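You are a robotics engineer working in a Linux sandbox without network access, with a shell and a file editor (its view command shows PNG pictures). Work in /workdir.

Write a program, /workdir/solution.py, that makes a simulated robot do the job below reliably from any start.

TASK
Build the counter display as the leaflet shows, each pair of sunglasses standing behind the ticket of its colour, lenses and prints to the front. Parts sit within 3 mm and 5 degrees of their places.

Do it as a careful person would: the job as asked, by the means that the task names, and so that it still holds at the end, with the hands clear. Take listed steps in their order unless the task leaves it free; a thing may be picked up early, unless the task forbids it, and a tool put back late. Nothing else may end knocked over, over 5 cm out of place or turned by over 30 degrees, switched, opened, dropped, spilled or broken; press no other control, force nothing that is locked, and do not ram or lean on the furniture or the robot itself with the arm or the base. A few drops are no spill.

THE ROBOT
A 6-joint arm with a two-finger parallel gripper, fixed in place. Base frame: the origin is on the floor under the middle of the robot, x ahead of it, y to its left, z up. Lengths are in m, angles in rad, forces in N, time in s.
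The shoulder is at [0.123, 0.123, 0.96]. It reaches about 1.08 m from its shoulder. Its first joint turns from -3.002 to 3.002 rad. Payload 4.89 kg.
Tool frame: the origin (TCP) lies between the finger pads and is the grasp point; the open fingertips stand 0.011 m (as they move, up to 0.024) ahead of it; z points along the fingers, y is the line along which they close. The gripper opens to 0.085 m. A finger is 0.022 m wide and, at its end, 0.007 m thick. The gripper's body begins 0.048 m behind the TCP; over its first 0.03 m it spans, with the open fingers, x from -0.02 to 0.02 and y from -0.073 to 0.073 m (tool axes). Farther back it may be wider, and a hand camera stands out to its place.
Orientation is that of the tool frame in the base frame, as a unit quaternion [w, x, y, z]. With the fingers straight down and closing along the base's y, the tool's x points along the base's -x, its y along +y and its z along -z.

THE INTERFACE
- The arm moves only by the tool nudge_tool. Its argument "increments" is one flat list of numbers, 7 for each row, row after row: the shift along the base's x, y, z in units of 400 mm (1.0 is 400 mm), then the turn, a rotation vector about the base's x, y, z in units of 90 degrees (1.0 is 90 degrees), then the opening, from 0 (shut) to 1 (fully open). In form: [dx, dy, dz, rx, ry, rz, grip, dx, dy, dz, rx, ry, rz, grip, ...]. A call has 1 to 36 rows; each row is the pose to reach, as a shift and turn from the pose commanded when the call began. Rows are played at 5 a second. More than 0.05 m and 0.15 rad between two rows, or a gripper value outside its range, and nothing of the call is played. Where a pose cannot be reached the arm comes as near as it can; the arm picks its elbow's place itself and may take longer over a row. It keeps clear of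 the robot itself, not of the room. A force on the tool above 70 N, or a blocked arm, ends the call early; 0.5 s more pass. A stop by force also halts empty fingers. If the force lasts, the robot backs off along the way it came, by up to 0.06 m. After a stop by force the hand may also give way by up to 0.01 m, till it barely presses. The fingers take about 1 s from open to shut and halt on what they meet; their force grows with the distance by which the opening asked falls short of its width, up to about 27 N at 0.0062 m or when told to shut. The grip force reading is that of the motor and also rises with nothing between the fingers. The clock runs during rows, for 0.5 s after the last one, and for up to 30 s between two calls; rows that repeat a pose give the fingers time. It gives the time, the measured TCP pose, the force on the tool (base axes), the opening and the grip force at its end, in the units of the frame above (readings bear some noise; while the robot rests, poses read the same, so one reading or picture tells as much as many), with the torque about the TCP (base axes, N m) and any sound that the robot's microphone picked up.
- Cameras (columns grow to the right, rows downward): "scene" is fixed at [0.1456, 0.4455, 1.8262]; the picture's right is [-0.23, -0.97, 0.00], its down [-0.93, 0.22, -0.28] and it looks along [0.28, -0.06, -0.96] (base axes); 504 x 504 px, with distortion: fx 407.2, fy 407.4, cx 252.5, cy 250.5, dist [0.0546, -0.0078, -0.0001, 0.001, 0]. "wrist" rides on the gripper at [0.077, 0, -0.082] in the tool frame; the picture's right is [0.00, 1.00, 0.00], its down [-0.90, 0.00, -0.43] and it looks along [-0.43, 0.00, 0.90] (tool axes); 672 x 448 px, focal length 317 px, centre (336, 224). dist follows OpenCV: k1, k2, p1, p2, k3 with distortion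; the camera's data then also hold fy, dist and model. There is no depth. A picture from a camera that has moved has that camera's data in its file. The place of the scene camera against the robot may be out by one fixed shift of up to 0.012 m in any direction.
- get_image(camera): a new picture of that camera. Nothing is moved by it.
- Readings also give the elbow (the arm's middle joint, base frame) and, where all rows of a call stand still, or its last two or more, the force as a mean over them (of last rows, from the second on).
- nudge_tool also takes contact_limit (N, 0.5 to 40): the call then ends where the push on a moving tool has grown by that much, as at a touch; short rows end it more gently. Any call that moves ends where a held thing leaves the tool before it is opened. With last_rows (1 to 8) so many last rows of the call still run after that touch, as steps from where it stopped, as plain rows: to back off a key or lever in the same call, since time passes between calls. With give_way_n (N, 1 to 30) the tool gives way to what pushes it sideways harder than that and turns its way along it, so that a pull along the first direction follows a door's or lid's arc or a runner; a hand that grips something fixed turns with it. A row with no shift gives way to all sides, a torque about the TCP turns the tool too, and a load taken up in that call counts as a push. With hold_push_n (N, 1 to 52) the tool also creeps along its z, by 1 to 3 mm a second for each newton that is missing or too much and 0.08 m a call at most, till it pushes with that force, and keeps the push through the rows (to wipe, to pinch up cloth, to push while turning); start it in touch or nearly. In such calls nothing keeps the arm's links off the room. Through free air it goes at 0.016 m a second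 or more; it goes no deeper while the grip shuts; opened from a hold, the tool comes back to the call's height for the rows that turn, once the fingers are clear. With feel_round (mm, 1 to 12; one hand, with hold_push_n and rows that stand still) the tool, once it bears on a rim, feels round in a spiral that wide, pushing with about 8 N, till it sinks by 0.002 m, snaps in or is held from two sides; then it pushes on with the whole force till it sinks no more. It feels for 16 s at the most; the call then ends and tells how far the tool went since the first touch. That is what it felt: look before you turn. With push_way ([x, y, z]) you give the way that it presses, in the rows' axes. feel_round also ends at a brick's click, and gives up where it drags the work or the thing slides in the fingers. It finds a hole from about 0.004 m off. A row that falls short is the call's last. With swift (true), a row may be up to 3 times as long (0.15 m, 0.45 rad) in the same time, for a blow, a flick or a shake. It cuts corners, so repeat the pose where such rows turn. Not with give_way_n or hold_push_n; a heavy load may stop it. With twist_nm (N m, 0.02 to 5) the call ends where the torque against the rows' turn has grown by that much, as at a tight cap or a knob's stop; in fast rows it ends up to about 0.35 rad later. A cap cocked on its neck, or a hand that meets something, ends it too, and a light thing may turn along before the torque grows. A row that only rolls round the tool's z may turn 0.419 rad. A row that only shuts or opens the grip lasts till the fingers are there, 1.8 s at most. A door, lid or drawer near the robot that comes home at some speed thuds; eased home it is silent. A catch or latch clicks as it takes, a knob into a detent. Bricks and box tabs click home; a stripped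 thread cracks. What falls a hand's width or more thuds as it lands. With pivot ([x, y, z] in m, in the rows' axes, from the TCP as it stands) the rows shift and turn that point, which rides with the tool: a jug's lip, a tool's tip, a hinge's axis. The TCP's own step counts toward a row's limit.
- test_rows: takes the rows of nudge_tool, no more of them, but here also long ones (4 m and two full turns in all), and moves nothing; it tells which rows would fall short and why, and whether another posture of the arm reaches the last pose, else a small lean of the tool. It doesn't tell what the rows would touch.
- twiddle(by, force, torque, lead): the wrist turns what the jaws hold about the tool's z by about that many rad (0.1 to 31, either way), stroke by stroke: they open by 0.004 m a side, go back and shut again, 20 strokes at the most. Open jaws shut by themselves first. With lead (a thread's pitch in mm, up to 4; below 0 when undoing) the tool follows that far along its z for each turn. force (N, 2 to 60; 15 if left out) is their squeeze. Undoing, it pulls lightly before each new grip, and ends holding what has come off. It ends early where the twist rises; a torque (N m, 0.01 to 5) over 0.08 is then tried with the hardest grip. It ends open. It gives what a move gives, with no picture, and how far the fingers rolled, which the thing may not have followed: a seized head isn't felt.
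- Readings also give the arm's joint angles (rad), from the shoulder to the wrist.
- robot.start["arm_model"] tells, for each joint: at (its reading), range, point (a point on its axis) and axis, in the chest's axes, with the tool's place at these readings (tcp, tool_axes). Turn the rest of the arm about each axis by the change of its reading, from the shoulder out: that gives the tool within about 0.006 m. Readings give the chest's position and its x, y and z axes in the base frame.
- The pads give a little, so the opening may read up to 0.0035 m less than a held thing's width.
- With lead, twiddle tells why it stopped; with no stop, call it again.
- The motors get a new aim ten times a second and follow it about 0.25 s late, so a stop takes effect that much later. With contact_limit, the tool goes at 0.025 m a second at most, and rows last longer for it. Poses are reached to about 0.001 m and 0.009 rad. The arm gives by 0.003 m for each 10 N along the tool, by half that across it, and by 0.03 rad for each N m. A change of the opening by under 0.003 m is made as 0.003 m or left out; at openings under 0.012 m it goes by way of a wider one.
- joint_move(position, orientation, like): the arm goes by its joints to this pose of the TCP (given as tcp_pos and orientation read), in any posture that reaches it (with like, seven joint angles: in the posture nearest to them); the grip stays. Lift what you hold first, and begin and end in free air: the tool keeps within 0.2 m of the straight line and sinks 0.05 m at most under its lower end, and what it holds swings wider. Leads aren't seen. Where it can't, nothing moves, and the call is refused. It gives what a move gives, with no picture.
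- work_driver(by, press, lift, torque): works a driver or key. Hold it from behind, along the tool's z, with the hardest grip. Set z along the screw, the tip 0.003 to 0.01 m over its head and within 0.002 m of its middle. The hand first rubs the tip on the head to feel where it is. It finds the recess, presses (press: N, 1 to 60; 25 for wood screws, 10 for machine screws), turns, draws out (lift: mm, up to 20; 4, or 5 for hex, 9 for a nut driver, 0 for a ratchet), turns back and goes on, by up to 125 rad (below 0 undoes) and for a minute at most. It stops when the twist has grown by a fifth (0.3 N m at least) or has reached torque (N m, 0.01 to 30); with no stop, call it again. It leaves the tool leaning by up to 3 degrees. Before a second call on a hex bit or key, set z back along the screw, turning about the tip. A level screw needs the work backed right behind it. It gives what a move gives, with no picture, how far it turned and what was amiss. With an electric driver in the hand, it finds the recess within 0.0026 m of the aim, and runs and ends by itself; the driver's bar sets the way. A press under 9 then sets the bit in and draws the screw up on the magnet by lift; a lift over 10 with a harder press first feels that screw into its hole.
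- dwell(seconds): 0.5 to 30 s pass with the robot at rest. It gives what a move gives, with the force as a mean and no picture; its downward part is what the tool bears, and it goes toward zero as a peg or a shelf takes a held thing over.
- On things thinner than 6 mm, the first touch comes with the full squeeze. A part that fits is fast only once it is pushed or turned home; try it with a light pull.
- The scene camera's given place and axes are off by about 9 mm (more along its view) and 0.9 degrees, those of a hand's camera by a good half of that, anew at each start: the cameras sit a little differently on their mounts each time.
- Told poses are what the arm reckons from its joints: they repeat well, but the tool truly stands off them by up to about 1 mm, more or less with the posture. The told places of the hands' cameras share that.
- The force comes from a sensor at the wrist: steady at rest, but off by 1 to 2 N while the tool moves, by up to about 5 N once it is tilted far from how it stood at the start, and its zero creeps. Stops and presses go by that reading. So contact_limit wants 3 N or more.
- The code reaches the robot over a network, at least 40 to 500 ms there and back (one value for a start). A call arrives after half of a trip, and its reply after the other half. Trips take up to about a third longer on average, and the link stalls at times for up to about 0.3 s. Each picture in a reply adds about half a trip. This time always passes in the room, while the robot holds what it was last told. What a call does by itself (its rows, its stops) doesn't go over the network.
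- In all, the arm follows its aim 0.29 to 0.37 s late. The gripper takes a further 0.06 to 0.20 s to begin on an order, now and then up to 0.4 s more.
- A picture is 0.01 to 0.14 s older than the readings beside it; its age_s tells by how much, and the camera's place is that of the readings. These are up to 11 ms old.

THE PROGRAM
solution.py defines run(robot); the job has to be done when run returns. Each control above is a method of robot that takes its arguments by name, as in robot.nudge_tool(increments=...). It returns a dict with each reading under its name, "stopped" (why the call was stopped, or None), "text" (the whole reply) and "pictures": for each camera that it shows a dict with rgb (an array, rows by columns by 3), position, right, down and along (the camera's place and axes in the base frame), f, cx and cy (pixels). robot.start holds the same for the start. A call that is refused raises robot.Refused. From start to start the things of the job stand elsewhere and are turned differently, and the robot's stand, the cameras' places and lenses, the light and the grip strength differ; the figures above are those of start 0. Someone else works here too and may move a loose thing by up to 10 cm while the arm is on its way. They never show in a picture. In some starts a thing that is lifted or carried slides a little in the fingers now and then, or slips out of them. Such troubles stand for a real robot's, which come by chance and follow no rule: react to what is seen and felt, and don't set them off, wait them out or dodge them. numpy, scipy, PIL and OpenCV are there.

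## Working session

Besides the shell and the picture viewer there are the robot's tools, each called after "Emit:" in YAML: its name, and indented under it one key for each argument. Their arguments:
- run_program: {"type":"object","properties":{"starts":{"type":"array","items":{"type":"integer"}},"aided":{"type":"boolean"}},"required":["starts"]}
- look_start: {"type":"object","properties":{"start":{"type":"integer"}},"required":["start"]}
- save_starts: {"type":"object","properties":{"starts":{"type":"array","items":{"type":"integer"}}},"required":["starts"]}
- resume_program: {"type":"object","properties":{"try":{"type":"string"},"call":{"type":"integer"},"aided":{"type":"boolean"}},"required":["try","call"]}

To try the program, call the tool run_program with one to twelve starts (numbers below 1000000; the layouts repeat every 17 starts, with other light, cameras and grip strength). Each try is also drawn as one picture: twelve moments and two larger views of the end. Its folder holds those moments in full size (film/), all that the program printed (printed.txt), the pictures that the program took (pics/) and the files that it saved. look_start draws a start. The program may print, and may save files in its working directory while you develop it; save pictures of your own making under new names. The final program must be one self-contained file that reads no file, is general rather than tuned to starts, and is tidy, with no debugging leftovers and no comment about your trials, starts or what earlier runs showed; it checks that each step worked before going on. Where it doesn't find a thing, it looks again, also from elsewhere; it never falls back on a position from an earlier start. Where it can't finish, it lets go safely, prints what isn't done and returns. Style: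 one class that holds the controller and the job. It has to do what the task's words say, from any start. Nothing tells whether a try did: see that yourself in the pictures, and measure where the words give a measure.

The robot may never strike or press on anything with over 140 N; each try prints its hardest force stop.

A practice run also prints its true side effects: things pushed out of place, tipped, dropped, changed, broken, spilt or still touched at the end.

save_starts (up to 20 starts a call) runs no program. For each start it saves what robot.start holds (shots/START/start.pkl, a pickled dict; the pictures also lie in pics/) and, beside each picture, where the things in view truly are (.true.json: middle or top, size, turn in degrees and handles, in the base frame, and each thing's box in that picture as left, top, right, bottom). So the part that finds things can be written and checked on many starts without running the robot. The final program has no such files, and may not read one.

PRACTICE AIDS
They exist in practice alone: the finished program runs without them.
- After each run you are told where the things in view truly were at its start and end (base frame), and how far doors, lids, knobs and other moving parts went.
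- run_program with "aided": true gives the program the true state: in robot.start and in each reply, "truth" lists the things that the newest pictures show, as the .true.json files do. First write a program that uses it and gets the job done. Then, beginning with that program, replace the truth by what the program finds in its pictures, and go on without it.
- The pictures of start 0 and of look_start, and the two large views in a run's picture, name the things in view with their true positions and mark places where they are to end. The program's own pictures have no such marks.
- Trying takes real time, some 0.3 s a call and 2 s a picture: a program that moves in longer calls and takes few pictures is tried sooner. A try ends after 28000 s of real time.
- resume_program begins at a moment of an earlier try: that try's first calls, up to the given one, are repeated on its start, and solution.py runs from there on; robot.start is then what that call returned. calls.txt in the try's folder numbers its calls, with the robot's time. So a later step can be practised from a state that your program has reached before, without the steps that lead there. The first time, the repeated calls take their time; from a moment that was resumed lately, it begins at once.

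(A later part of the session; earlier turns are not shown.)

```bash
cd /workdir && cat part2.py
```

```text
class DisplayBuilder:
    """The arm's controller, its eyes and the job."""

    def __init__(self, robot):
        self.robot = robot
        self.eye = MOUNT.copy()
        self.table = TABLE_GUESS
        self.things, self.fixtures, self.seats = [], [], []
        self.base = self.held = self.grip = None
        self.opening = 85.0
        self.take_reading(robot.start)
        self.measure_arm(robot.start)

    # ------------------------------------------------------------ the arm

    def take_reading(self, reading):
        self.reading = reading
        self.tool = np.eye(4)
        self.tool[:3, :3] = Rotation.from_quat(np.roll(reading["orientation"], -1)).as_matrix()
        self.tool[:3, 3] = np.array(reading["tcp_pos"]) * 1000
        self.gap = reading["finger_gap"] * 1000
        self.force = np.array(reading["ft_force"])

    def measure_arm(self, start):
        model = start["arm_model"]
        p = np.array(model["point"] + [model["tcp"]]) * 1000
        side = np.array(model["axis"][1])
        flat = p - np.outer(p @ side, side)
        self.arm = Record(root=p[0] + np.array(start["chest position"]) * 1000, offset=(p[6] - p[0]) @ side,
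                          upper=np.linalg.norm(flat[3] - flat[1]), fore=np.linalg.norm(flat[4] - flat[3]),
                          wrist=np.linalg.norm(np.cross(p[7] - p[5], model["axis"][6])),
                          hand=(p[7] - p[5]) @ model["axis"][6], roll=model["range"][6][1] - 0.12)

    def bearing(self, T):
        return np.arctan2(T[..., 1, 3] - self.arm.root[1], T[..., 0, 3] - self.arm.root[0])

    def posture(self, T):
        """Where the joints stand for tool poses T, the reach to spare, and the last joint's angle."""
        arm, z = self.arm, T[..., :3, 2]
        hub = T[..., :3, 3] - arm.hand * z - arm.root
        q = np.arctan2(hub[..., 1], hub[..., 0]) - np.arcsin(np.minimum(arm.offset / np.hypot(hub[..., 0], hub[..., 1]), 1))
        side = np.stack([-np.sin(q), np.cos(q), 0 * q], -1)
        link = np.cross(z, side)
        link /= np.linalg.norm(link, axis=-1, keepdims=True)
        wrist = hub - arm.wrist * link - arm.offset * side
        span = np.linalg.norm(wrist, axis=-1, keepdims=True)
        ahead = np.minimum((span ** 2 + arm.upper ** 2 - arm.fore ** 2) / (2 * span), arm.upper)
        elbow = (wrist * ahead + np.cross(wrist, side) * np.sqrt(arm.upper ** 2 - ahead ** 2)) / span
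        back, bend = -T[..., :3, 0], wrist + arm.offset * side
        joints = [hub, hub - 25 * z, bend, bend - 25 * link, wrist, wrist - 20 * side]
        joints += [wrist + s * (elbow - wrist) for s in (0.2, 0.4, 0.6)]
        return Record(joints=np.stack(joints, -2) + arm.root, spare=arm.upper + arm.fore - 5 - span[..., 0],
                      roll=np.arctan2((np.cross(link, back) * z).sum(-1), (link * back).sum(-1)))

    def reaches(self, T, margin=0.0):
        posture = self.posture(T)
        return (posture.spare > margin) & (abs(posture.roll) < self.arm.roll)

    def within_reach(self, T):
        """The poses, each drawn in toward the robot as far as the arm needs."""
        T = np.array(T)
        for _ in range(6):
            inward = (self.arm.root - T[..., :3, 3]) * (1, 1, 0)
            inward /= np.linalg.norm(inward, axis=-1, keepdims=True)
            T[..., :3, 3] += inward * np.maximum(-self.posture(T).spare, 0)[..., None]
        return T

    def highest(self, T, extra):
        """The pose T, raised by as much of the extra height as the arm reaches."""
        poses = np.array([raised(T, more) for more in np.linspace(extra, 0, 10)])
        return poses[np.argmax(np.r_[self.reaches(poses[:-1], 2), True])]

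    def between(self, A, B, step=15.0):
        """Poses from A to B, with the wrist rolling the way that its joint allows."""
        ends = np.array([A, B])
        roll, bearing = self.posture(ends).roll, self.bearing(ends)
        level = [pose(yaw=-b) @ T @ turn("z", -r) for T, b, r in zip(ends, bearing, roll)]
        lean = rotvec(level[1] @ inv(level[0]))
        swing = np.linalg.norm(lean) + abs(roll[1] - roll[0] - bearing[1] + bearing[0])
        n = int(max(apart(A, B), 150 * swing) / step) + 1
        s = np.arange(1, n + 1)[:, None] / n
        spin = np.eye(6)[5]
        path = (twist(spin * (bearing[0] + s * (bearing[1] - bearing[0]))) @ twist(s * np.r_[0, 0, 0, lean]) @ level[0]
                @ twist(spin * (roll[0] + s * (roll[1] - roll[0]))))
        path[:, :3, 3] = A[:3, 3] + s * (B[:3, 3] - A[:3, 3])
        return path

    def paced(self, A, path, pace):
        """Rows from A along a path of close poses, so many mm each."""
        path = np.concatenate([[A], path])
        moves = np.c_[np.diff(path[:, :3, 3], axis=0), rotvec(path[1:] @ inv(path[:-1]))]
        cost = np.maximum(np.linalg.norm(moves[:, :3], axis=1), np.linalg.norm(moves[:, 3:], axis=1) / 0.003) / pace
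        clock = np.r_[0, np.cumsum(cost + 1e-9)]
        rows = []
        for t in np.linspace(0, clock[-1], int(clock[-1]) + 2)[1:]:
            i = min(np.searchsorted(clock, t), len(moves)) - 1
            part = moves[i] * (t - clock[i]) / (clock[i + 1] - clock[i])
            rows.append(twist(np.r_[0, 0, 0, part[3:]]) @ path[i])
            rows[-1][:3, 3] = path[i, :3, 3] + part[:3]
        return rows

    def play(self, poses, **options):
        """Plays the poses as rows; tells whether all of them ran."""
        origin = self.tool
        for first in range(0, len(poses), 36):
            chunk = np.array(poses[first:first + 36])
            rows = np.c_[(chunk[:, :3, 3] - origin[:3, 3]) / 400, rotvec(chunk @ inv(origin)) / (np.pi / 2),
                         np.full(len(chunk), np.clip(self.opening / 85, 0, 1))]
            try:
                self.take_reading(self.robot.nudge_tool(increments=rows.ravel().tolist(), **options))
            except self.robot.Refused as refusal:
                raise Setback(f"a move was refused: {refusal}")
            DBG.move(self, chunk[-1], options)
            if angle(self.tool, chunk[-1]) < 0.004:
                self.tool[:3, :3] = chunk[-1][:3, :3]
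            if self.held and self.gap < max(0.15 * self.held.width, 1):
                part, self.held = self.held, None
                part.T, part.astray = self.tool @ self.grip, True
                raise Setback(f"the {part.form.name} left the fingers")
            if self.reading["stopped"] or "out of reach" in self.reading["text"]:
                return False
            origin = chunk[-1]
        return True

    def move(self, goal, pace=20.0, **options):
        """Goes straight to the goal."""
        rows = self.paced(self.tool, self.between(self.tool, goal), pace)
        return self.play(rows + rows[-1:] * 2, **options)

    def align(self, goal, **options):
        """Goes the last bit to the goal from one side, as the joints ignore the smallest steps; tells whether it met nothing."""
        beside = shifted(goal, pose(yaw=self.bearing(goal))[:3, :3] @ (-1, 3, 2))
        for _ in range(4):
            if not self.play(self.paced(self.tool, beside[None], 4.0) + [beside] + [goal] * 3, **options):
                return False
            DBG("align", self.tool[:3, 3] - goal[:3, 3])
            if np.linalg.norm(self.tool[:2, 3] - goal[:2, 3]) < 0.35:
                break
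        return True

    def set_opening(self, opening):
        self.opening = opening
        self.play([self.tool] * 3)

    def clearance(self, poses, gap, things, load=None):
        """How near the hand, the arm and a load come to the things and fixtures, at each of the poses."""
        boxes = [solids(t.T, t.form.boxes) for t in things] + self.fixtures
        B, b = (np.concatenate(part) for part in zip(*boxes))
        own = np.tile(np.eye(4), (len(poses), 9, 1, 1))
        own[..., :3, 3] = self.posture(poses).joints
        bodies = [(*solids(poses, hand_boxes(gap)), 0), (own, np.zeros((9, 3)), 48)]
        if load is not None:
            bodies += [(*solids(pose(z=sag) @ poses @ self.grip, load.form.boxes), 0) for sag in (0, -12)]
        least = np.full(len(poses), 60.0)
        for A, a, radius in bodies:
            lo, hi = A[..., :3, 3].reshape(-1, 3).min(0), A[..., :3, 3].reshape(-1, 3).max(0)
            extent = (abs(B[:, :3, :3]) @ b[..., None])[..., 0] + np.linalg.norm(a, axis=1).max() + radius + 30
            near = ((B[:, :3, 3] + extent > lo) & (B[:, :3, 3] - extent < hi)).all(1)
            if near.any():
                least = np.minimum(least, gaps(A, a, B[near], b[near]).min(-1) - radius)
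        return least

    def travel(self, goal, opening=None):
        """Goes to the goal on the lowest way that is free, and arrives with that opening."""
        start, best = self.tool, None
        if opening is not None and self.clearance(start[None], opening, self.things)[0] > 10:
            self.opening = opening
        gap = self.gap if self.held else max(self.gap, self.opening)
        things = [t for t in self.things if t is not self.held]
        ends = np.array([start, goal])
        at_ends = self.clearance(ends, gap, things, self.held)
        for rise, pull in [(None, 0)] + sorted(itertools.product((0, 30, 70, 120, 180, 250), (0, 120, 240)), key=sum):
            stops = [start, goal]
            if rise is not None:
                tops = [raised(T, ends[:, 2, 3].max() + rise - T[2, 3]) for T in ends]
                drawn = [shifted(T, pose(yaw=self.bearing(T))[:3, 0] * -min(pull, max(self.radius(T) - 480, 0))) for T in tops]
                stops[1:1] = [tops[0], *drawn, tops[1]] if pull else tops
            legs = [self.within_reach(self.between(A, B)) for A, B in zip(stops, stops[1:]) if apart(A, B) + angle(A, B) > 0.01]
            legs = legs or [goal[None]]
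            path = np.concatenate(legs)
            away = [np.linalg.norm(path[:, :2, 3] - T[:2, 3], axis=1) + 100 * angle(path, T) for T in ends]
            needed = np.minimum(18, np.minimum(*(c - 1.5 + 0.25 * d for c, d in zip(at_ends, away))))
            margin = (self.clearance(path, gap, things, self.held) - needed).min()
            if best is None or margin > best[0]:
                best = margin, legs
            if margin >= 0:
                break
        DBG("travel", rise, pull, best[0], at_ends)
        if best[0] < -12:
            raise Setback("no free way was found")
        rows = [start]
        for leg in best[1]:
            rows += self.paced(rows[-1], leg, 35.0 if self.held else 45.0) + [leg[-1]]
        if not self.play(rows[1:] + rows[-1:]) and apart(self.tool, goal) > 10:
            raise Setback("the arm was stopped on its way")
        if opening not in (None, self.opening):
            self.set_opening(opening)

    def radius(self, T):
        return np.linalg.norm(T[:2, 3] - self.arm.root[:2])

    def viewpoint(self, target, distance, heading, pitch=0.0, roll=0.0):
        """The tool pose from which the hand camera shows the target beside the fingers."""
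        T = pose(*target, heading) @ turn("x", roll) @ turn("y", -pitch) @ DOWN
        return T @ inv(self.eye @ turn("x", 6 * DEG) @ pose(z=distance))

    def look(self, target, distance, heading=None, pitch=5 * DEG, roll=0.0):
        """Takes a picture of the target from about there, or from as near to there as is free and within reach."""
        heading = self.bearing(pose(*target)) if heading is None else heading
        options = sorted(itertools.product((0, 40, 80, 130, 190), (0, 10, 20, 30)), key=lambda o: o[0] + 5 * o[1])
        poses = np.array([self.viewpoint(target, distance + more, heading, pitch + lean * DEG, roll) for more, lean in options])
        drawn = self.within_reach(poses)
        room = self.clearance(drawn, 85, [t for t in self.things if t is not self.held], self.held)
        cost = np.arange(len(poses)) + 0.3 * apart(poses, drawn) + 5 * np.maximum(25 - room, 0)
        self.travel(drawn[np.argmin(cost)], None if self.held else 85.0)
        return self.picture()

    # ------------------------------------------------------------ the eyes

    def picture(self, camera="wrist"):
        return self.make_view(self.robot.get_image(camera=camera)["pictures"][camera], camera == "wrist")

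    def make_view(self, picture, on_hand):
        told = np.eye(4)
        told[:3, :3] = Rotation.from_matrix(np.array([picture[k] for k in ("right", "down", "along")]).T).as_matrix()
        told[:3, 3] = np.array(picture["position"]) * 1000
        rgb = picture["rgb"].astype(np.float32)
        view = Record(rgb=rgb, smooth=cv2.GaussianBlur(rgb, (0, 0), 0.6), f=picture["f"], dist=picture.get("dist"),
                      centre=np.array([picture["cx"], picture["cy"]]) - 0.5, slopes={}, tones={}, told=told, tool=None,
                      hand=hand_boxes(self.gap + 2 * bool(self.held))[:14])
        if on_hand:
            self.tool[:3, :3] = (told @ inv(MOUNT))[:3, :3]
            view.tool = self.tool.copy()
            if self.held:
                self.held.T = self.tool @ self.grip
        DBG.view(self, view)
        return view

    def camera(self, view):
        return view.told if view.tool is None else view.tool @ self.eye

    def project(self, view, T, P):
        """The pixels of points in the frame T, and which of them the picture shows past the fingers."""
        C = apply(inv(self.camera(view)) @ T, P)
        uv = pixels(view, C)
        return uv, (C[..., 2] > 20) & in_picture(view, uv) & (sample(self.past_fingers(view), uv) > 0.9)

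    def past_fingers(self, view):
        """A mask of the pixels that the fingers leave free."""
        if "free" not in view.tones:
            mask = view.tones["free"] = np.ones(view.rgb.shape[:2], np.float32)
            for lo, hi in view.hand[:10] + [[-1.5], [1.5]] if view.tool is not None else ():
                uv = pixels(view, apply(inv(self.eye), list(itertools.product(*zip(lo, hi)))))
                cv2.fillConvexPoly(mask, cv2.convexHull(np.clip(uv, -9999, 9999).astype(np.int32)), 0)
        return view.tones["free"]

    def tone(self, view, name):
        """How much each pixel looks like that material."""
        if name not in view.tones:
            tint = tints(view.smooth) - self.cast
            bare = (abs(tint[::3, ::3, :2]).max(2) < 0.04) & (abs(tint[::3, ::3, 2]) < 0.5)
            tint[..., 2] -= np.median(tint[::3, ::3, 2][bare]) if bare.sum() > 500 else 0
            lo, hi = np.transpose(TONES[name]).astype(np.float32)
            soft = 0.04 + 0.4 * np.minimum(abs(lo), abs(hi))
            soft[2] = 0.19
            view.tones[name] = np.clip(np.minimum(tint - lo, hi - tint) / soft + 0.5, 0, 1).prod(2).astype(np.float32)
        return view.tones[name]

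    def in_colour(self, view, colour):
        """The view with only that colour left in it."""
        if colour is None:
            return view
        image = np.repeat(self.tone(view, colour)[..., None] * 40 + 100, 3, axis=2)
        return Record(**dict(vars(view), rgb=image, smooth=image, slopes={}))

    def visible(self, view, form, T, others=()):
        """The edge points of a shape at T that a view shows, with their pixels and normals."""
        camera = self.camera(view)
        M = inv(camera) @ T
        P, D = outline(form, inv(M)[:3, 3])
        C = apply(M, P)
        uv = pixels(view, C)
        along = pixels(view, apply(M, P + D)) - uv
        length = np.linalg.norm(along, axis=1)
        ok = (C[:, 2] > 20) & in_picture(view, uv) & (length * C[:, 2] / view.f > 0.15)
        screens = [(T, form.screens, -0.25), (view.tool, view.hand, 1.5)]
        for U, boxes, margin in screens + [(thing.T, thing.form.boxes, 0.5) for thing in others]:
            back = inv(U)
            ok[ok] = ~hidden(apply(back, camera[:3, 3]), apply(back @ T, P[ok]), boxes, margin)
        return Record(P=P[ok], uv=uv[ok], normal=along[ok, ::-1] * (-1, 1) / length[ok, None], length=length[ok])

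    def search(self, form, T, views, spans, steps, others=(), about=None, probes=()):
        """The pose on a grid round T (shifts and turns in the frame 'about', else its own) that the edges bear out best.

        With probes, which are such shifts and turns, the edges that they would move count most.
        """
        about = T if about is None else about
        axes = [np.arange(-round(a / b), round(a / b) + 1) * b if a else [0] for a, b in zip(spans, steps)]
        poses = about @ twist(np.array(list(itertools.product(*axes)))) @ inv(about) @ T
        total, count = np.zeros(len(poses)), 0
        for view in views:
            edges = self.visible(view, form, T, others)
            if len(edges.P) < 5:
                continue
            worth = np.ones(len(edges.P))
            if len(probes):
                moved = [self.project(view, about @ twist(probe) @ inv(about) @ T, edges.P)[0] - edges.uv for probe in probes]
                worth = edges.length * np.clip(abs((moved * edges.normal).sum(-1)).max(0) / 2, 0.1, 1)
            P, normal, worth = (a[::len(a) // 160 + 1] for a in (edges.P, edges.normal, worth))
            M = (inv(self.camera(view)) @ poses).astype(np.float32)
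            C = P.astype(np.float32) @ M[:, :3, :3].transpose(0, 2, 1) + M[:, None, :3, 3]
            blur = float(np.clip(round(0.9 * steps[0] * view.f / np.median(C[0, :, 2])) / 2, 1, 6))
            weights = np.c_[normal[:, 0] ** 2, 2 * normal[:, 0] * normal[:, 1], normal[:, 1] ** 2].astype(np.float32)
            S = sample(slopes(view, blur), pixels(view, C))
            across = np.maximum((S * weights).sum(-1), 0)
            strength = np.sqrt(np.maximum(2 * across - S[..., 0] - S[..., 2], 0))
            total += (strength / (strength + 0.08)) @ worth
            count += worth.sum()
        return (poses[np.argmax(total)], total.max() / count) if count else (T, 0.0)

    def adjust(self, sightings, sigma, reaches=(3, 2, 2, 1.5)):
        """Fits x, of spread sigma, so that shapes lie on the pictures' edges.

        A sighting holds a view, a shape, the shape's pose in that camera's frame as a function of x,
        and the things that may hide it.
        """
        sigma = np.add(sigma, 1e-6)
        x = np.zeros(len(sigma))
        for reach in reaches:
            rows = []
            for view, form, place, others in sightings:
                edges = self.visible(view, form, self.camera(view) @ place(x), others)
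                if len(edges.P):
                    offset, strength = edge_offsets(view, edges.uv, edges.normal, reach)
                    nudged = np.array([place(x + e) for e in np.diag(sigma * 1e-3)])
                    moved = pixels(view, edges.P @ nudged[:, :3, :3].transpose(0, 2, 1) + nudged[:, None, :3, 3]) - edges.uv
                    rows.append(np.c_[-offset, ramp(strength, 0.02, 0.1), (moved * edges.normal).sum(2).T / 1e-3])
            if not rows:
                return Record(x=x, good=0.0, count=0, spread=sigma)
            rows = np.vstack(rows)
            r, trust, J, u = rows[:, 0], rows[:, 1], rows[:, 2:], np.zeros(len(x))
            for _ in range(4):
                w = trust / (1 + ((r + J @ u) / (0.3 * reach)) ** 2) ** 2
                H = (J.T * w) @ J + np.eye(len(x))
                u = -np.linalg.solve(H, J.T @ (w * r) + x / sigma)
            x, r = x + u * sigma, r + J @ u
        return Record(x=x, good=np.mean((abs(r) < 0.47 * reach) & (trust > 0.2)), count=len(r),
                      spread=np.sqrt(np.diag(inv(H))) * sigma)

    def fit(self, form, T, views, sigma, others=(), about=None, log=True):
        """The pose near T, within the spreads sigma in the frame 'about' or its own, that fits the views' edges."""
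        about = T if about is None else about
        rest = inv(about) @ T
        scale = np.clip(0.8 * views[-1].f / apart(self.camera(views[-1]), T @ pose(z=form.size[2])), 1, 1.6)
        result = self.adjust([(view, form, lambda x, M=inv(self.camera(view)) @ about: M @ twist(x) @ rest, others)
                              for view in views], sigma, np.array([3, 2, 2, 1.5]) * scale)
        result.T = about @ twist(result.x) @ rest
        log and DBG.fit(self, form, result, views, others)
        return result

    def fit_free(self, thing, T, views):
        """Fits a thing in all six freedoms, beginning at T."""
        form, others, half = thing.form, self.around(thing), pose(z=thing.form.size[2] / 2)
        plain = [self.in_colour(view, thing.colour) for view in views]
        steps = np.r_[1, 1, 1, [2 / np.hypot(*np.delete(form.size, k)) for k in range(3)]]
        spans = np.minimum(5 * steps, (3, 3, 3, 0.2, 0.2, 0.2))
        for freedoms in ((0, 2, 4), (1, 2, 3), (0, 1, 5)) * 2:
            T = self.search(form, T, plain, spans * np.isin(range(6), freedoms), steps, others, T @ half)[0]
        return self.weigh(thing, self.fit(form, T, views, steps, others, T @ half), views)

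    def weigh(self, thing, seen, views):
        """Adds to a fit how well the views bear it out, and spoils it where the thing's colour is missing."""
        form, others = thing.form, self.around(thing)
        plain = [self.in_colour(view, thing.colour) for view in views if thing.colour]
        seen.worth = self.search(form, seen.T, views + plain, (0,) * 6, (1,) * 6, others)[1]
        if thing.colour:
            cover = np.concatenate([sample(self.tone(v, thing.colour), self.visible(v, form, seen.T, others).uv) for v in views])
            seen.cover = cover.mean() if len(cover) else 0
            if seen.cover < 0.2:
                seen.good = seen.worth = 0.0
        return seen

    def fit_colour(self, colour, T, views, span):
        """The pose near T on the table at which the views show most of a pair of sunglasses in its colour."""
        points, x = GLASSES.P[GLASSES.R > 0], np.zeros(3)

        def at(x):
            return pose(x[0], x[1], 0, x[2] / 60) @ pose(yaw=yaw_of(T), z=T[2, 3]) @ tumble

        tumble, spot = inv(pose(*T[:3, 3], yaw_of(T))) @ T, pose(*T[:2, 3])
        for blur in (3.0, 1.5):
            shown = []
            for view in views:
                M, ok = inv(self.camera(view)) @ spot, self.project(view, spot @ at(x), points)[1]
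                if ok.sum() > 20:
                    width = blur * view.f / np.median(apply(M @ at(x), points[ok])[:, 2])
                    shown.append((view, M, points[ok], cv2.GaussianBlur(self.tone(view, colour), (0, 0), width)))
            if not shown:
                return T, 0.0

            def cover(x):
                return np.concatenate([sample(image, pixels(v, apply(M @ at(x), P))) for v, M, P, image in shown]).mean()

            x = minimize(lambda x: 0.002 * x @ x / span ** 2 - cover(x), x, method="L-BFGS-B", options=dict(eps=0.1, maxiter=25)).x
        return spot @ at(x), cover(x)

    def plan_map(self, views, images, frame, size, cell):
        """The views' images laid onto the level plane of a frame, and averaged."""
        X, Y = np.meshgrid(*[np.arange(-s / 2, s / 2, cell) for s in size])
        P = apply(frame, np.stack([X, Y, 0 * X], -1).reshape(-1, 3))
        total, weight = np.zeros(len(P), np.float32), np.zeros(len(P), np.float32)
        for view, image in zip(views, images):
            eye = self.camera(view)[:3, 3]
            uv, ok = self.project(view, np.eye(4), P)
            w = ((eye[2] - frame[2, 3]) / np.linalg.norm(P[ok] - eye, axis=1)) ** 4
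            total[ok] += w * sample(image, uv[ok])
            weight[ok] += w
        return (total / np.maximum(weight, 0.02)).reshape(X.shape)

    def bars(self, form, views, images, frame, size, count):
        """Poses and scores of the places on the table, within a rectangle, that look most like a shape from above."""
        cell = 2.0 if form.bar[0] < 50 else 4.0
        frame = pose(*frame[:2, 3], self.table, yaw_of(frame))
        found = find_bars(self.plan_map(views, images, raised(frame, form.level), size, cell), cell, *form.bar, count)
        return [(frame @ pose(c * cell - size[0] / 2, r * cell - size[1] / 2, 0, yaw), score) for c, r, yaw, score in found]

    def best_views(self, views, form, T, count=3):
        """The views that show most of a thing, and from closest."""
        def worth(view):
            return self.project(view, T, form.P[::5])[1].mean() ** 2 / apart(self.camera(view), T)
        return sorted(views, key=worth)[-count:]

    def refine(self, form, T, views, colour=None, others=(), span=8.0):
        """Fits a thing that stands on the table near T, whichever way round it is turned."""
        flips = [T, T @ pose(yaw=np.pi)] if form.sided else [T]
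        if form is GLASSES:
            flips = [U for U, cover in (self.fit_colour(colour, U, views, span) for U in flips) if cover > 0.25]
            if not flips:
                return Record(T=T, good=0.0, count=0)
            span = 4.0
        radius = form.size[:2].max() / 2
        spans, steps = (span, span, 0, 0, 0, min(span / radius, np.pi / 4)), (2, 2, 1, 1, 1, min(2 / radius, 0.15))
        fits = [self.fit(form, self.search(form, U, views, spans, steps, others)[0], views,
                         (3, 3, 0.5, 0.002, 0.002, 3 / radius), others) for U in flips]
        return max(fits, key=lambda seen: seen.good)

    def find(self, form, views, frame, size, count, colour=None, others=()):
        """Up to so many things of one form that stand on the table within a rectangle, the surest first."""
        found = []
        for T, score in self.bars(form, views, [self.tone(v, colour or form.tone) for v in views], frame, size, count + 8):
            if score > 0.15 and len(found) < count + 2 and not any(overlap(form, T, other) for other in others):
                seen = self.refine(form, T, self.best_views(views, form, T), colour, others)
                if self.convincing(form, seen):
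                    found.append(thing_at(form, seen.T, colour, worth=seen.good * score))
        kept = []
        for thing in sorted(found, key=lambda thing: -thing.worth):
            if not any(overlap(form, thing.T, other) for other in kept):
                kept.append(thing)
        return kept[:count]

    @staticmethod
    def convincing(form, seen):
        return seen.count >= 20 and seen.good > (0.38 if form is GLASSES else 0.45)

    def lettered(self, thing, view):
        """Whether the long face of a thing that the view shows bears a print, and whether that is its front."""
        front = apply(inv(thing.T), self.camera(view)[:3, 3])[1] < 0
        half, low, high = thing.form.lettering
        X, Z = np.meshgrid(np.arange(-half, half, 0.5), np.arange(low, high, 0.5))
        uv, ok = self.project(view, thing.T, np.stack([X, 0 * X + thing.form.size[1] * (0.5 - front), Z], -1))
        face = np.log(sample(view.smooth, uv)[:, ok.all(0)] + 30)
        if face.shape[1] < 20:
            raise Setback(f"the {thing.form.name}'s face is out of sight")
        contrast = (cv2.GaussianBlur(face, (0, 0), 1.0) - cv2.blur(face, (21, 1))).std((0, 1)).max()
        DBG("lettering", thing.form.name, thing.colour, contrast, front)
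        return contrast > 0.04, front
```

```bash
cd /workdir && sed -n 1,370p part3.py
```

```text
    # ------------------------------------------------------------ taking stock

    def spot_base(self, view, frame, size):
        """The base's rough pose, from the colour of its wood."""
        tint = tints(view.smooth)
        usual = np.median(tint[tint[..., 2] > np.percentile(tint[..., 2], 60)], axis=0)
        wood = ramp(tint[..., 0] - usual[0], 0.08, 0.25) * ramp(tint[..., 2] - usual[2], -1.8, -1.4)
        return self.bars(BASE, [view], [wood.astype(np.float32)], frame, size, 1)[0][0]

    def calibrate(self, scene):
        """Looks at the base from several sides and finds its pose, the table's colour and the hand camera's true mount."""
        rough = self.spot_base(scene, pose(600, 300), (1200, 1800))
        heading = yaw_of(rough) + np.sign(rough[:2, 1] @ (rough[:2, 3] - self.arm.root[:2])) * np.pi / 2
        self.fixtures = [solids(pose(*rough[:3, 3], heading - np.pi / 2), np.array([block(2000, 700, -50, 150)]))]
        views, sightings = [], []
        for swing, pitch, roll, distance in ((0, -5, 0, 340), (-90, -5, 0, 330), (-30, -5, 30, 300), (0, 30, 0, 300),
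                                             (30, -5, -30, 300), (90, -5, 0, 330), (0, 0, 0, 270)):
            view = self.look(apply(rough, (0, 0, 22)), distance, heading + swing * DEG, pitch * DEG, roll * DEG)
            if not views:
                rough = self.spot_base(view, rough, (600, 450))
            tries = [self.search(BASE, rough @ pose(yaw=flip), [view], (20, 20, 24, 0, 0, 3 * DEG), (4, 4, 8, 1, 1, 1.5 * DEG))
                     for flip in ((0,) if views else (0, np.pi))]
            tries = [self.search(BASE, T, [view], (4, 4, 6, 0, 0, DEG), (1, 1, 2, 1, 1, 0.5 * DEG)) for T, _ in tries]
            seen = self.fit(BASE, max(tries, key=lambda t: t[1])[0], [view], (5, 5, 5, 0.02, 0.02, 0.02))
            view.slopes.clear()
            if seen.good > 0.55:
                views.append(view)
                sightings.append(inv(self.camera(view)) @ seen.T)
                rough = pose(*seen.T[:3, 3], yaw_of(seen.T))
        if len(views) < 5:
            raise Setback("the base was not found")

        def misses(x):
            return np.concatenate([(pixels(v, apply(inv(v.tool @ self.eye @ twist(x[4:])) @ rough @ pose(*x[:4]), BASE.P[::20]))
                                    - pixels(v, apply(M, BASE.P[::20]))).ravel() for v, M in zip(views, sightings)])

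        x = least_squares(misses, np.zeros(10), x_scale=(5, 5, 5, 0.02, 5, 5, 5, 0.01, 0.01, 0.01), loss="soft_l1").x
        self.eye = self.eye @ twist(x[4:])
        self.base = thing_at(BASE, rough @ pose(*x[:4]))
        self.table, self.heading, self.things = self.base.T[2, 3], heading, [self.base]
        around = np.array([a + s * np.subtract(b, a) for a, b in rim(400, 224, 0) for s in np.linspace(0, 1, 30)])
        shown = [(view, *self.project(view, self.base.T, around)) for view in views]
        self.cast = np.median(np.vstack([tints(sample(view.smooth, uv[ok])) for view, uv, ok in shown]), axis=0)
        return views

    def fit_mount(self, things, views):
        """Refines the hand camera's mount, the table's height and the poses of things that rest on it, all at once."""
        def rest(x, i):
            return things[i].T @ pose(x[7 + 3 * i], x[8 + 3 * i], x[6], x[9 + 3 * i])

        for thing in things:
            thing.T = pose(*thing.T[:2, 3], self.table, yaw_of(thing.T))
        x = self.adjust([(view, thing.form, lambda x, v=view, i=i: inv(v.tool @ self.eye @ twist(x[:6])) @ rest(x, i), ())
                         for view in views for i, thing in enumerate(things)],
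                        (5, 5, 5, 0.01, 0.01, 0.01, 3) + (5, 5, 0.02) * len(things), (5, 4, 3, 2, 1.5)).x
        self.eye, self.table = self.eye @ twist(x[:6]), self.table + x[6]
        for i, thing in enumerate(things):
            thing.T = rest(x, i)

    def read_leaflet(self, bench):
        """Finds the leaflet's plan; gives its pose and the colour that it shows over each post."""
        for across in (130, 20, 240, -100, -220):
            view = self.look(apply(bench, (across, 195, 45)), 310, self.heading, 30 * DEG)
            tries = [T if T[:2, 0] @ bench[:2, 0] > 0 else T @ pose(yaw=np.pi) for T, _ in
                     self.bars(PLAN, [view], [self.tone(view, "wood")], bench @ pose(across, 230), (500, 220), 4)]
            T, score = max((self.search(PLAN, T, [view], (16, 20, 0, 0, 0, 0.2), (2, 2, 1, 1, 1, 0.03)) for T in tries),
                           key=lambda t: t[1])
            seen = self.fit(PLAN, T, [view], (3, 3, 1, 0.02, 0.005, 0.03))
            if seen.good > 0.7 and seen.count > 0.6 * len(PLAN.P):
                break
        else:
            raise Setback("the leaflet's plan was not found")
        view = self.look(apply(seen.T, (0, 0, 45)), 220, yaw_of(seen.T) + np.pi / 2, 35 * DEG)
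        T = self.fit(PLAN, seen.T, [view], (3, 3, 1, 0.02, 0.005, 0.03)).T @ SHEET
        spots = [(x, y) for y in (-56, 16) for x in (-85, 85)]
        patch = np.array([(x, y, 0) for x in range(-70, 71, 2) for y in range(-12, 13, 2)])
        tint = np.array([tints(sample(view.smooth, self.project(view, T, (patch + (*spot, 0)) * PLAN_SCALE)[0]))[:, :2].mean(0)
                         for spot in spots])
        hue = dict(zip(COLOURS, np.array([(0.9, 0.45), (0.2, -1), (-0.4, 0.9), (-0.85, -0.5)])))
        order = max(itertools.permutations(COLOURS), key=lambda names: sum(t @ hue[n] for t, n in zip(tint, names)))
        DBG("plan", order, tint - tint.mean(0))
        return T, dict(zip(spots, order))

    def fill_racks(self, views):
        """Finds the parts that stand in the racks."""
        for rack in [t for t in self.things if t.form in RACKS]:
            for at, forms in RACKS[rack.form]:
                if any(t.on is rack and apart(t.slot, at) < 1 for t in self.things):
                    continue
                parts = [thing_at(form, rack.T @ at, None, rack, slot=at, sunk=rack.form.size[2] - at[2, 3]) for form in forms]
                if rack.form is TICKET_RACK:
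                    strip = [(x, y, 20) for x in range(-14, 15, 2) for y in range(-3, 4)]
                    shown = [(v, *self.project(v, parts[0].T, strip)) for v in self.best_views(views, TICKET, parts[0].T)]
                    parts[0].colour = max(COLOURS, key=lambda c: sum(sample(self.tone(v, c), uv)[ok].sum() for v, uv, ok in shown))
                part, seen = max(((part, self.fit_seated(part, self.best_views(views, part.form, part.T))) for part in parts),
                                 key=lambda pair: pair[1].good)
                DBG("rack", part.form.name, seen.good)
                if seen.good > 0.35 or part.form is MIRROR:
                    part.T = seen.T
                    self.things.append(part)

    def fit_seated(self, part, views):
        """Fits a part that stands in a hole or slot, where it may lean."""
        form, others, T = part.form, self.around(part), part.on.T @ part.slot
        about = T @ pose(z=4)
        spans, steps, sigma = form.play
        for scale in (1, 0.4):
            T = self.search(form, T, [self.in_colour(view, part.colour) for view in views], np.multiply(spans, scale),
                            np.multiply(steps, 0.5 + scale / 2), others, about)[0]
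        return self.weigh(part, self.fit(form, T, views, sigma, others, about), views)

    def around(self, thing):
        return [t for t in self.things if t is not thing and apart(t.T, thing.T) < 330]

    def missing(self):
        wanted = [(POST_RACK, None, 1), (TICKET_RACK, None, 1), (STAND, None, 1), (HEADER, None, 1), (CRADLE, None, 4),
                  *((GLASSES, colour, 1) for colour in COLOURS), (UPRIGHT, None, 2), (TALL_POST, None, 2), (MIRROR, None, 1),
                  *((TICKET, colour, 1) for colour in COLOURS), (SHORT_POST, None, 2)]
        counts = [(form, colour, n - sum(t.form is form and t.colour == colour for t in self.things)) for form, colour, n in wanted]
        return [entry for entry in counts if entry[2] > 0]

    def take_stock(self):
        """Calibrates the camera, reads the leaflet and finds every part."""
        scene = self.make_view(self.robot.start["pictures"]["scene"], False)
        self.move(raised(self.tool, max(0, self.table + 290 - self.tool[2, 3])))
        try:
            views = self.calibrate(scene)
        except Setback:
            self.travel(self.within_reach(pose(380, -150, self.table + 320) @ DOWN))
            views = self.calibrate(self.picture("scene"))
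        bench = pose(*self.base.T[:3, 3], self.heading - np.pi / 2)
        self.fixtures = [solids(bench, np.array([block(2000, 700, -50, 0), block(700, 330, 0, 215, 560, -100),
                                                 block(700, 700, 0, 190, -560, 0), block(700, 370, 0, 215, 560, 200)]))]
        sheet, colours = self.read_leaflet(bench)
        self.fixtures.append(solids(sheet, LEAFLET))
        stations = ((-400, 80, 20), (-420, -150, 20), (-130, -190, 0), (130, -190, 0), (330, -150, 0), (520, -130, -20), (420, 70, -20))
        for shift, pitch in ((0, 5), (90, 20), (-70, -10)):
            views += [self.look(apply(bench, (u + shift * np.sign(u), v, 20)), 400, self.heading + swing * DEG, pitch * DEG)
                      for u, v, swing in stations]
            for stage in ((POST_RACK, TICKET_RACK, STAND, HEADER, CRADLE), (GLASSES, SHORT_POST)):
                for form, colour, count in self.missing():
                    if form in stage:
                        self.things += self.find(form, views, bench @ pose(0, -20), (1300, 720), count, colour, self.things)
                if STAND in stage:
                    self.fit_mount([t for t in self.things if t.form in (BASE, POST_RACK, TICKET_RACK, HEADER, CRADLE)], views)
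                    self.fill_racks(views)
                for view in views:
                    view.slopes.clear()
            if not self.missing():
                break
        else:
            raise Setback("not found: " + ", ".join(f"{colour or ''} {form.name}".strip() for form, colour, _ in self.missing()))
        across = np.concatenate([apply(inv(bench) @ t.T, t.form.P)[:, 0] for t in self.things])
        self.fixtures = [solids(raised(bench, self.table - bench[2, 3]),
                                np.array([block(2000, 800, -50, -6), block(400, 800, 0, 220, across.max() + 290),
                                          block(400, 800, 0, 120, across.min() - 320)])), solids(sheet, LEAFLET)]
        self.list_seats(colours)
        DBG("stock", [(t.form.name, t.colour, (inv(bench) @ t.T)[:2, 3].round()) for t in self.things])

    def list_seats(self, colours):
        """The seats in the leaflet's order.

        Each tells its step, its part, the seats beneath it, its pose on the base, how deep the part goes in,
        and how far in front of it the hand stops to see it.
        """
        def seat(step, form, on, at, depth, aside, colour=None):
            self.seats.append(Record(step=step, form=form, on=on, at=at, depth=depth, aside=aside, colour=colour, part=None))
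            return self.seats[-1]

        uprights = [seat(1, UPRIGHT, [], pose(x, 74, 6), 16, 0) for x in (-75, 75)]
        mirror = seat(2, MIRROR, uprights, pose(0, 74, 22), 150, 22)
        seat(3, HEADER, uprights + [mirror], pose(0, 74, 162), 10, 45)
        posts = {(x, y): seat(4, form, [], pose(x, y, 6), 16, 0)
                 for form, y in ((TALL_POST, 16), (SHORT_POST, -56)) for x in (-85, 85)}
        cradles = {spot: seat(5 + (spot[1] > 0), CRADLE, [posts[spot]], posts[spot].at @ pose(0, -6, posts[spot].form.boxes[0, 1, 2]),
                              10, 55) for spot in colours}
        for spot, cradle in cradles.items():
            seat(7, TICKET, [cradle], cradle.at @ pose(0, -19.5, 15), 7, 22, colours[spot])
        for spot, cradle in cradles.items():
            seat(8, GLASSES, [cradle], cradle.at @ pose(0, 6, 16), 6, 0, colours[spot])

    # ------------------------------------------------------------ keeping track

    def shift(self, thing, T):
        """Notes a thing's new pose; what stands on it goes along."""
        change = T @ inv(thing.T)
        for other in self.things:
            if other is thing or other.on is thing:
                other.T = change @ other.T

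    def locate(self, thing, views, trust=True):
        """Finds a thing that stands on the table again, also if it was moved; tells whether it is in sight."""
        others = self.around(thing)
        seen = self.refine(thing.form, thing.T, views, thing.colour, others, 4.0)
        if self.convincing(thing.form, seen):
            if trust or apart(seen.T, thing.T) > 4:
                self.shift(thing, seen.T)
            return True
        found = self.find(thing.form, views, thing.T, np.add(thing.form.bar[0], (260, 260)), 1, thing.colour,
                          [t for t in others if t.on is not thing])
        DBG("moved?", thing.form.name, thing.colour, seen.good, seen.count, [apart(f.T, thing.T) for f in found])
        for match in found:
            turned = not thing.form.sided and match.T[:2, 0] @ thing.T[:2, 0] < 0
            self.shift(thing, match.T @ pose(yaw=np.pi * turned))
        return bool(found)

    def sight(self, part):
        """Looks at a part and its neighbours, until the part is found."""
        carrier = part.on or part
        for distance, swing, pitch in ((230, 0, 5), (340, 0, 5), (330, -50, 15), (330, 50, -10)):
            top = apply(part.T, (0, 0, 0.7 * part.form.size[2]))
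            view = self.look(top, distance, self.bearing(part.T) + swing * DEG, pitch * DEG)
            found = self.locate(carrier, [view])
            for other in self.things:
                if other.on is None and other is not carrier and self.project(view, other.T, other.form.P)[1].mean() > 0.8:
                    self.locate(other, [view], trust=False)
            if found and part.on:
                seen = self.fit_seated(part, [view])
                found = self.convincing(part.form, seen) or part.form is MIRROR
                part.T = seen.T if found else part.T
            if found:
                return view
        raise Setback(f"the {part.form.name} was not found")

    def recover(self, part):
        """Finds a part that has slipped or sits askew: in or over the slot that it was in, or on the table."""
        form, spot = part.form, middle(part.form, part.T)[:3, 3]
        self.move(self.within_reach(raised(self.tool, 25)))
        spot[2] = min(spot[2], (part.on.T @ part.slot)[2, 3] + form.size[2] / 2 if part.on else self.table + 20)
        part.T = pose(*spot[:2], spot[2] - form.size[2] / 2, yaw_of(part.T))
        views = [self.look(spot, distance, None, pitch * DEG, roll * DEG) for distance, pitch, roll in ((300, 5, 0), (220, 15, 25), (220, 15, -25))]
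        tries = []
        if part.on:
            self.locate(part.on, views)
            slot = part.on.T @ part.slot
            if part.on.form in RACKS:
                tries.append((self.fit_seated(part, views), 0.05, part.on))
                slot = tries[0][0].T
            tries += [(self.fit_free(part, raised(slot, h), views), 0, part.on) for h in np.arange(0, part.sunk, 4)]
        if form.tone or part.colour:
            for thing in self.find(form, views, part.T, np.add(form.bar[0], (300, 300)), 2, part.colour, self.around(part)):
                tries.append((self.weigh(part, self.refine(form, thing.T, views, part.colour, self.around(part), 2.0), views), 0.05, None))
        DBG("NOTE recover", [(seen.good, seen.worth, on is not None, (inv(part.T) @ seen.T)[:3, 3], np.degrees(np.arccos(min(seen.T[2, 2], 1)))) for seen, _, on in tries])
        tries = [(seen.worth + bonus, seen.T, on) for seen, bonus, on in tries if self.convincing(form, seen)]
        if not tries:
            raise Setback(f"the {form.name} was not found again")
        _, part.T, part.on = max(tries, key=lambda t: t[0])
        part.astray = False

    def read_front(self, part):
        """Turns a part's own frame so that its print is on the front."""
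        heading = yaw_of(part.T) + np.sign(part.T[:2, 1] @ (part.T[:2, 3] - self.arm.root[:2])) * np.pi / 2
        for side in (-1, 1):
            view = self.look(apply(part.T, (0, 0, 15)), 190, heading - np.pi / 2, 0.0, -38 * DEG * side)
            printed, front = self.lettered(part, view)
            if printed:
                break
        else:
            raise Setback(f"no print was seen on the {part.form.name}")
        if not front:
            part.T = part.T @ pose(yaw=np.pi)
            if part.on:
                part.slot = part.slot @ pose(yaw=np.pi)

    # ------------------------------------------------------------ handling

    @staticmethod
    def grasps(form):
        """Each way to hold a part: its cost, the tool's pose in the part's frame, and the width between the jaws."""
        found = []
        for rank, (yaw, x, y, z, past) in enumerate(form.grips):
            width = form.size[0 if yaw else 1] - 2 * abs(y)
            for tilt, flip in itertools.product(range(-56, 57, 8), (0, 180)):
                G = (pose(x, y, z, (yaw + flip) * DEG) @ turn("y", tilt * DEG) @ DOWN @ pose(z=past - fingertip(width)))
                if gaps(*solids(G, hand_boxes(width)[6:]), *solids(np.eye(4), form.boxes)).min() > 0.5:
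                    found.append((abs(tilt) / 8 + (tilt / 30) ** 2 + abs(x) / 8 + 0.6 * (rank % 2) + yaw / 180, G, width))
        return sorted(found, key=lambda grasp: grasp[0])

    def approach_cost(self, T, gap, part, supports, lift):
        """What it costs to come down onto the tool pose T and rise from it; infinite where that can't be done."""
        ends = np.array([T, raised(T, lift)])
        if not self.reaches(ends).all():
            return np.inf
        way = self.within_reach([raised(T, dz) for dz in (0, 8, 20, 35, 50, 70, 90, 120)])
        room = self.clearance(way, gap, [t for t in self.things if t is not part and t not in supports]).min()
        if supports:
            boxes = [np.concatenate(p) for p in zip(*(solids(t.T, t.form.boxes) for t in supports))]
            room = min(room, gaps(*solids(T, hand_boxes(gap)), *boxes).min() + 4)
        spare = self.posture(ends).spare.min()
        return np.inf if room < 1.5 or T[2, 3] < self.table else 40 / room + 0.1 * max(25 - spare, 0)

    def plan_grasp(self, part, seat, jaws=None):
        """The best grasp for taking a part from where it is to its seat, or None."""
        best = None
        goals = [self.base.T @ seat.at @ pose(yaw=2 * np.pi * k / part.form.turns) for k in range(part.form.turns)]
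        lift = 30 + (part.sunk if part.on else 0)
        for cost, G, width in self.grasps(part.form):
            if best and cost + 1.4 > best.cost:
                break
            if not self.reaches(part.T @ G) or jaws is not None and G[:3, 1] @ jaws < 0.5:
                continue
            cost += 4 * sum(np.allclose(G, other) for other in part.failed)
            supports = [self.base] + [s.part for s in seat.on if s.form is CRADLE and s.part]
            placing, k = min((self.approach_cost(goal @ G, width + 7, part, supports, seat.depth + 8), k)
                             for k, goal in enumerate(goals))
            if best and cost + placing > best.cost or np.isinf(placing):
                continue
            for slack, toll in ((22, 0), (14, 1), (8, 3)):
                total = cost + placing + toll + self.approach_cost(part.T @ G, width + slack, part, [part.on] if part.on else [], lift)
                if np.isfinite(total) and (best is None or total < best.cost):
                    best = Record(cost=total, G=G, width=width, opening=width + slack, lift=lift,
                                  turn=pose(yaw=2 * np.pi * k / part.form.turns))
        return best

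    def close_on(self, part, grasp):
        """Comes down round a part and shuts the fingers on it."""
        form = part.form
        DBG("grasp", grasp.cost, grasp.G[:3, 3], np.degrees(np.arccos(-grasp.G[2, 2])), grasp.opening)
        above = self.headroom(part, part.T @ grasp.G, grasp.opening) + 22
        self.travel(self.within_reach(raised(part.T @ grasp.G, above)), grasp.opening)
        views = [self.picture()]
        sigma = (1.2, 1.2, 0.3, 0.004, 0.004, 0.02) if part.on else (2, 2, 0.3, 0, 0, 4 / form.size[0])
        seen = self.weigh(part, self.fit(form, part.T, views, sigma, self.around(part), middle(form, part.T)), views)
        DBG("pregrasp", seen.good, seen.count, getattr(seen, "cover", ""), seen.x[:3], np.degrees(seen.x[3:]))
        if not self.convincing(form, seen) and form is not MIRROR:
            raise Setback(f"the {form.name} is no longer where it was")
        part.T = seen.T
        T = part.T @ grasp.G
        self.move(self.within_reach(raised(T, above - 14)), 8.0)
        if self.move(T, 4.0, contact_limit=8) or apart(self.tool, T) < 2:
            self.set_opening(0)
            DBG("gripped", self.gap, grasp.width, self.force, (inv(T) @ self.tool)[:3, 3])
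            if max(grasp.width - 5, 0.6 * grasp.width - 1) < self.gap < grasp.width + 3:
                self.take_hold(part, grasp)
                return
            self.set_opening(grasp.opening)
        part.failed.append(grasp.G)
        self.move(self.within_reach(raised(T, above)), 8.0)
        raise Setback(f"the fingers did not get hold of the {form.name}")

    def take_hold(self, part, grasp):
        """Notes how a part sits in the fingers that have just shut on it; they square it up between them."""
        miss = inv(self.tool) @ part.T @ grasp.G
        self.grip = twist(np.r_[miss[:3, 3], rotvec(miss)] * (1, 0, 1, 0, 1, 0)) @ inv(grasp.G)
        self.held, part.width = part, grasp.width
        seen = self.fit(part.form, self.tool @ self.grip, [self.picture()], (0.6, 0.5, 0.05, 0.003, 0.002, 0.003), self.around(part), self.pads())
        DBG("anchor", seen.good, seen.count, seen.x[:3], np.degrees(seen.x[4]))
        if self.convincing(part.form, seen):
            self.grip = inv(self.tool) @ seen.T
        part.anchor = self.grip

    def pick(self, part, grasp):
        """Takes a part and lifts it clear."""
        self.close_on(part, grasp)
        self.move(shifted(self.tool, (part.T[:3, 2] if part.on else np.eye(3)[2]) * grasp.lift), 6.0)
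        slide = self.fit_held(self.picture())
        if slide > 3 or part.form is MIRROR:
            self.move(self.highest(self.tool, 20), 6.0)

    def pads(self):
        """The frame between the pads that hold a part, with its z plumb down."""
        T = self.tool @ pose(z=fingertip(self.held.width) - 9)
        return T @ turn("y", np.arctan2(-T[2, 0], -T[2, 2]))

    @staticmethod
    def headroom(part, T, opening):
        """How far the tool has to rise from T for its fingertips to pass the part's top."""
        return apply(part.T, part.form.P)[:, 2].max() - apply(T, [(x, 0, fingertip(opening)) for x in (-11, 11)])[:, 2].min()

    def fit_held(self, view, jolted=False):
```

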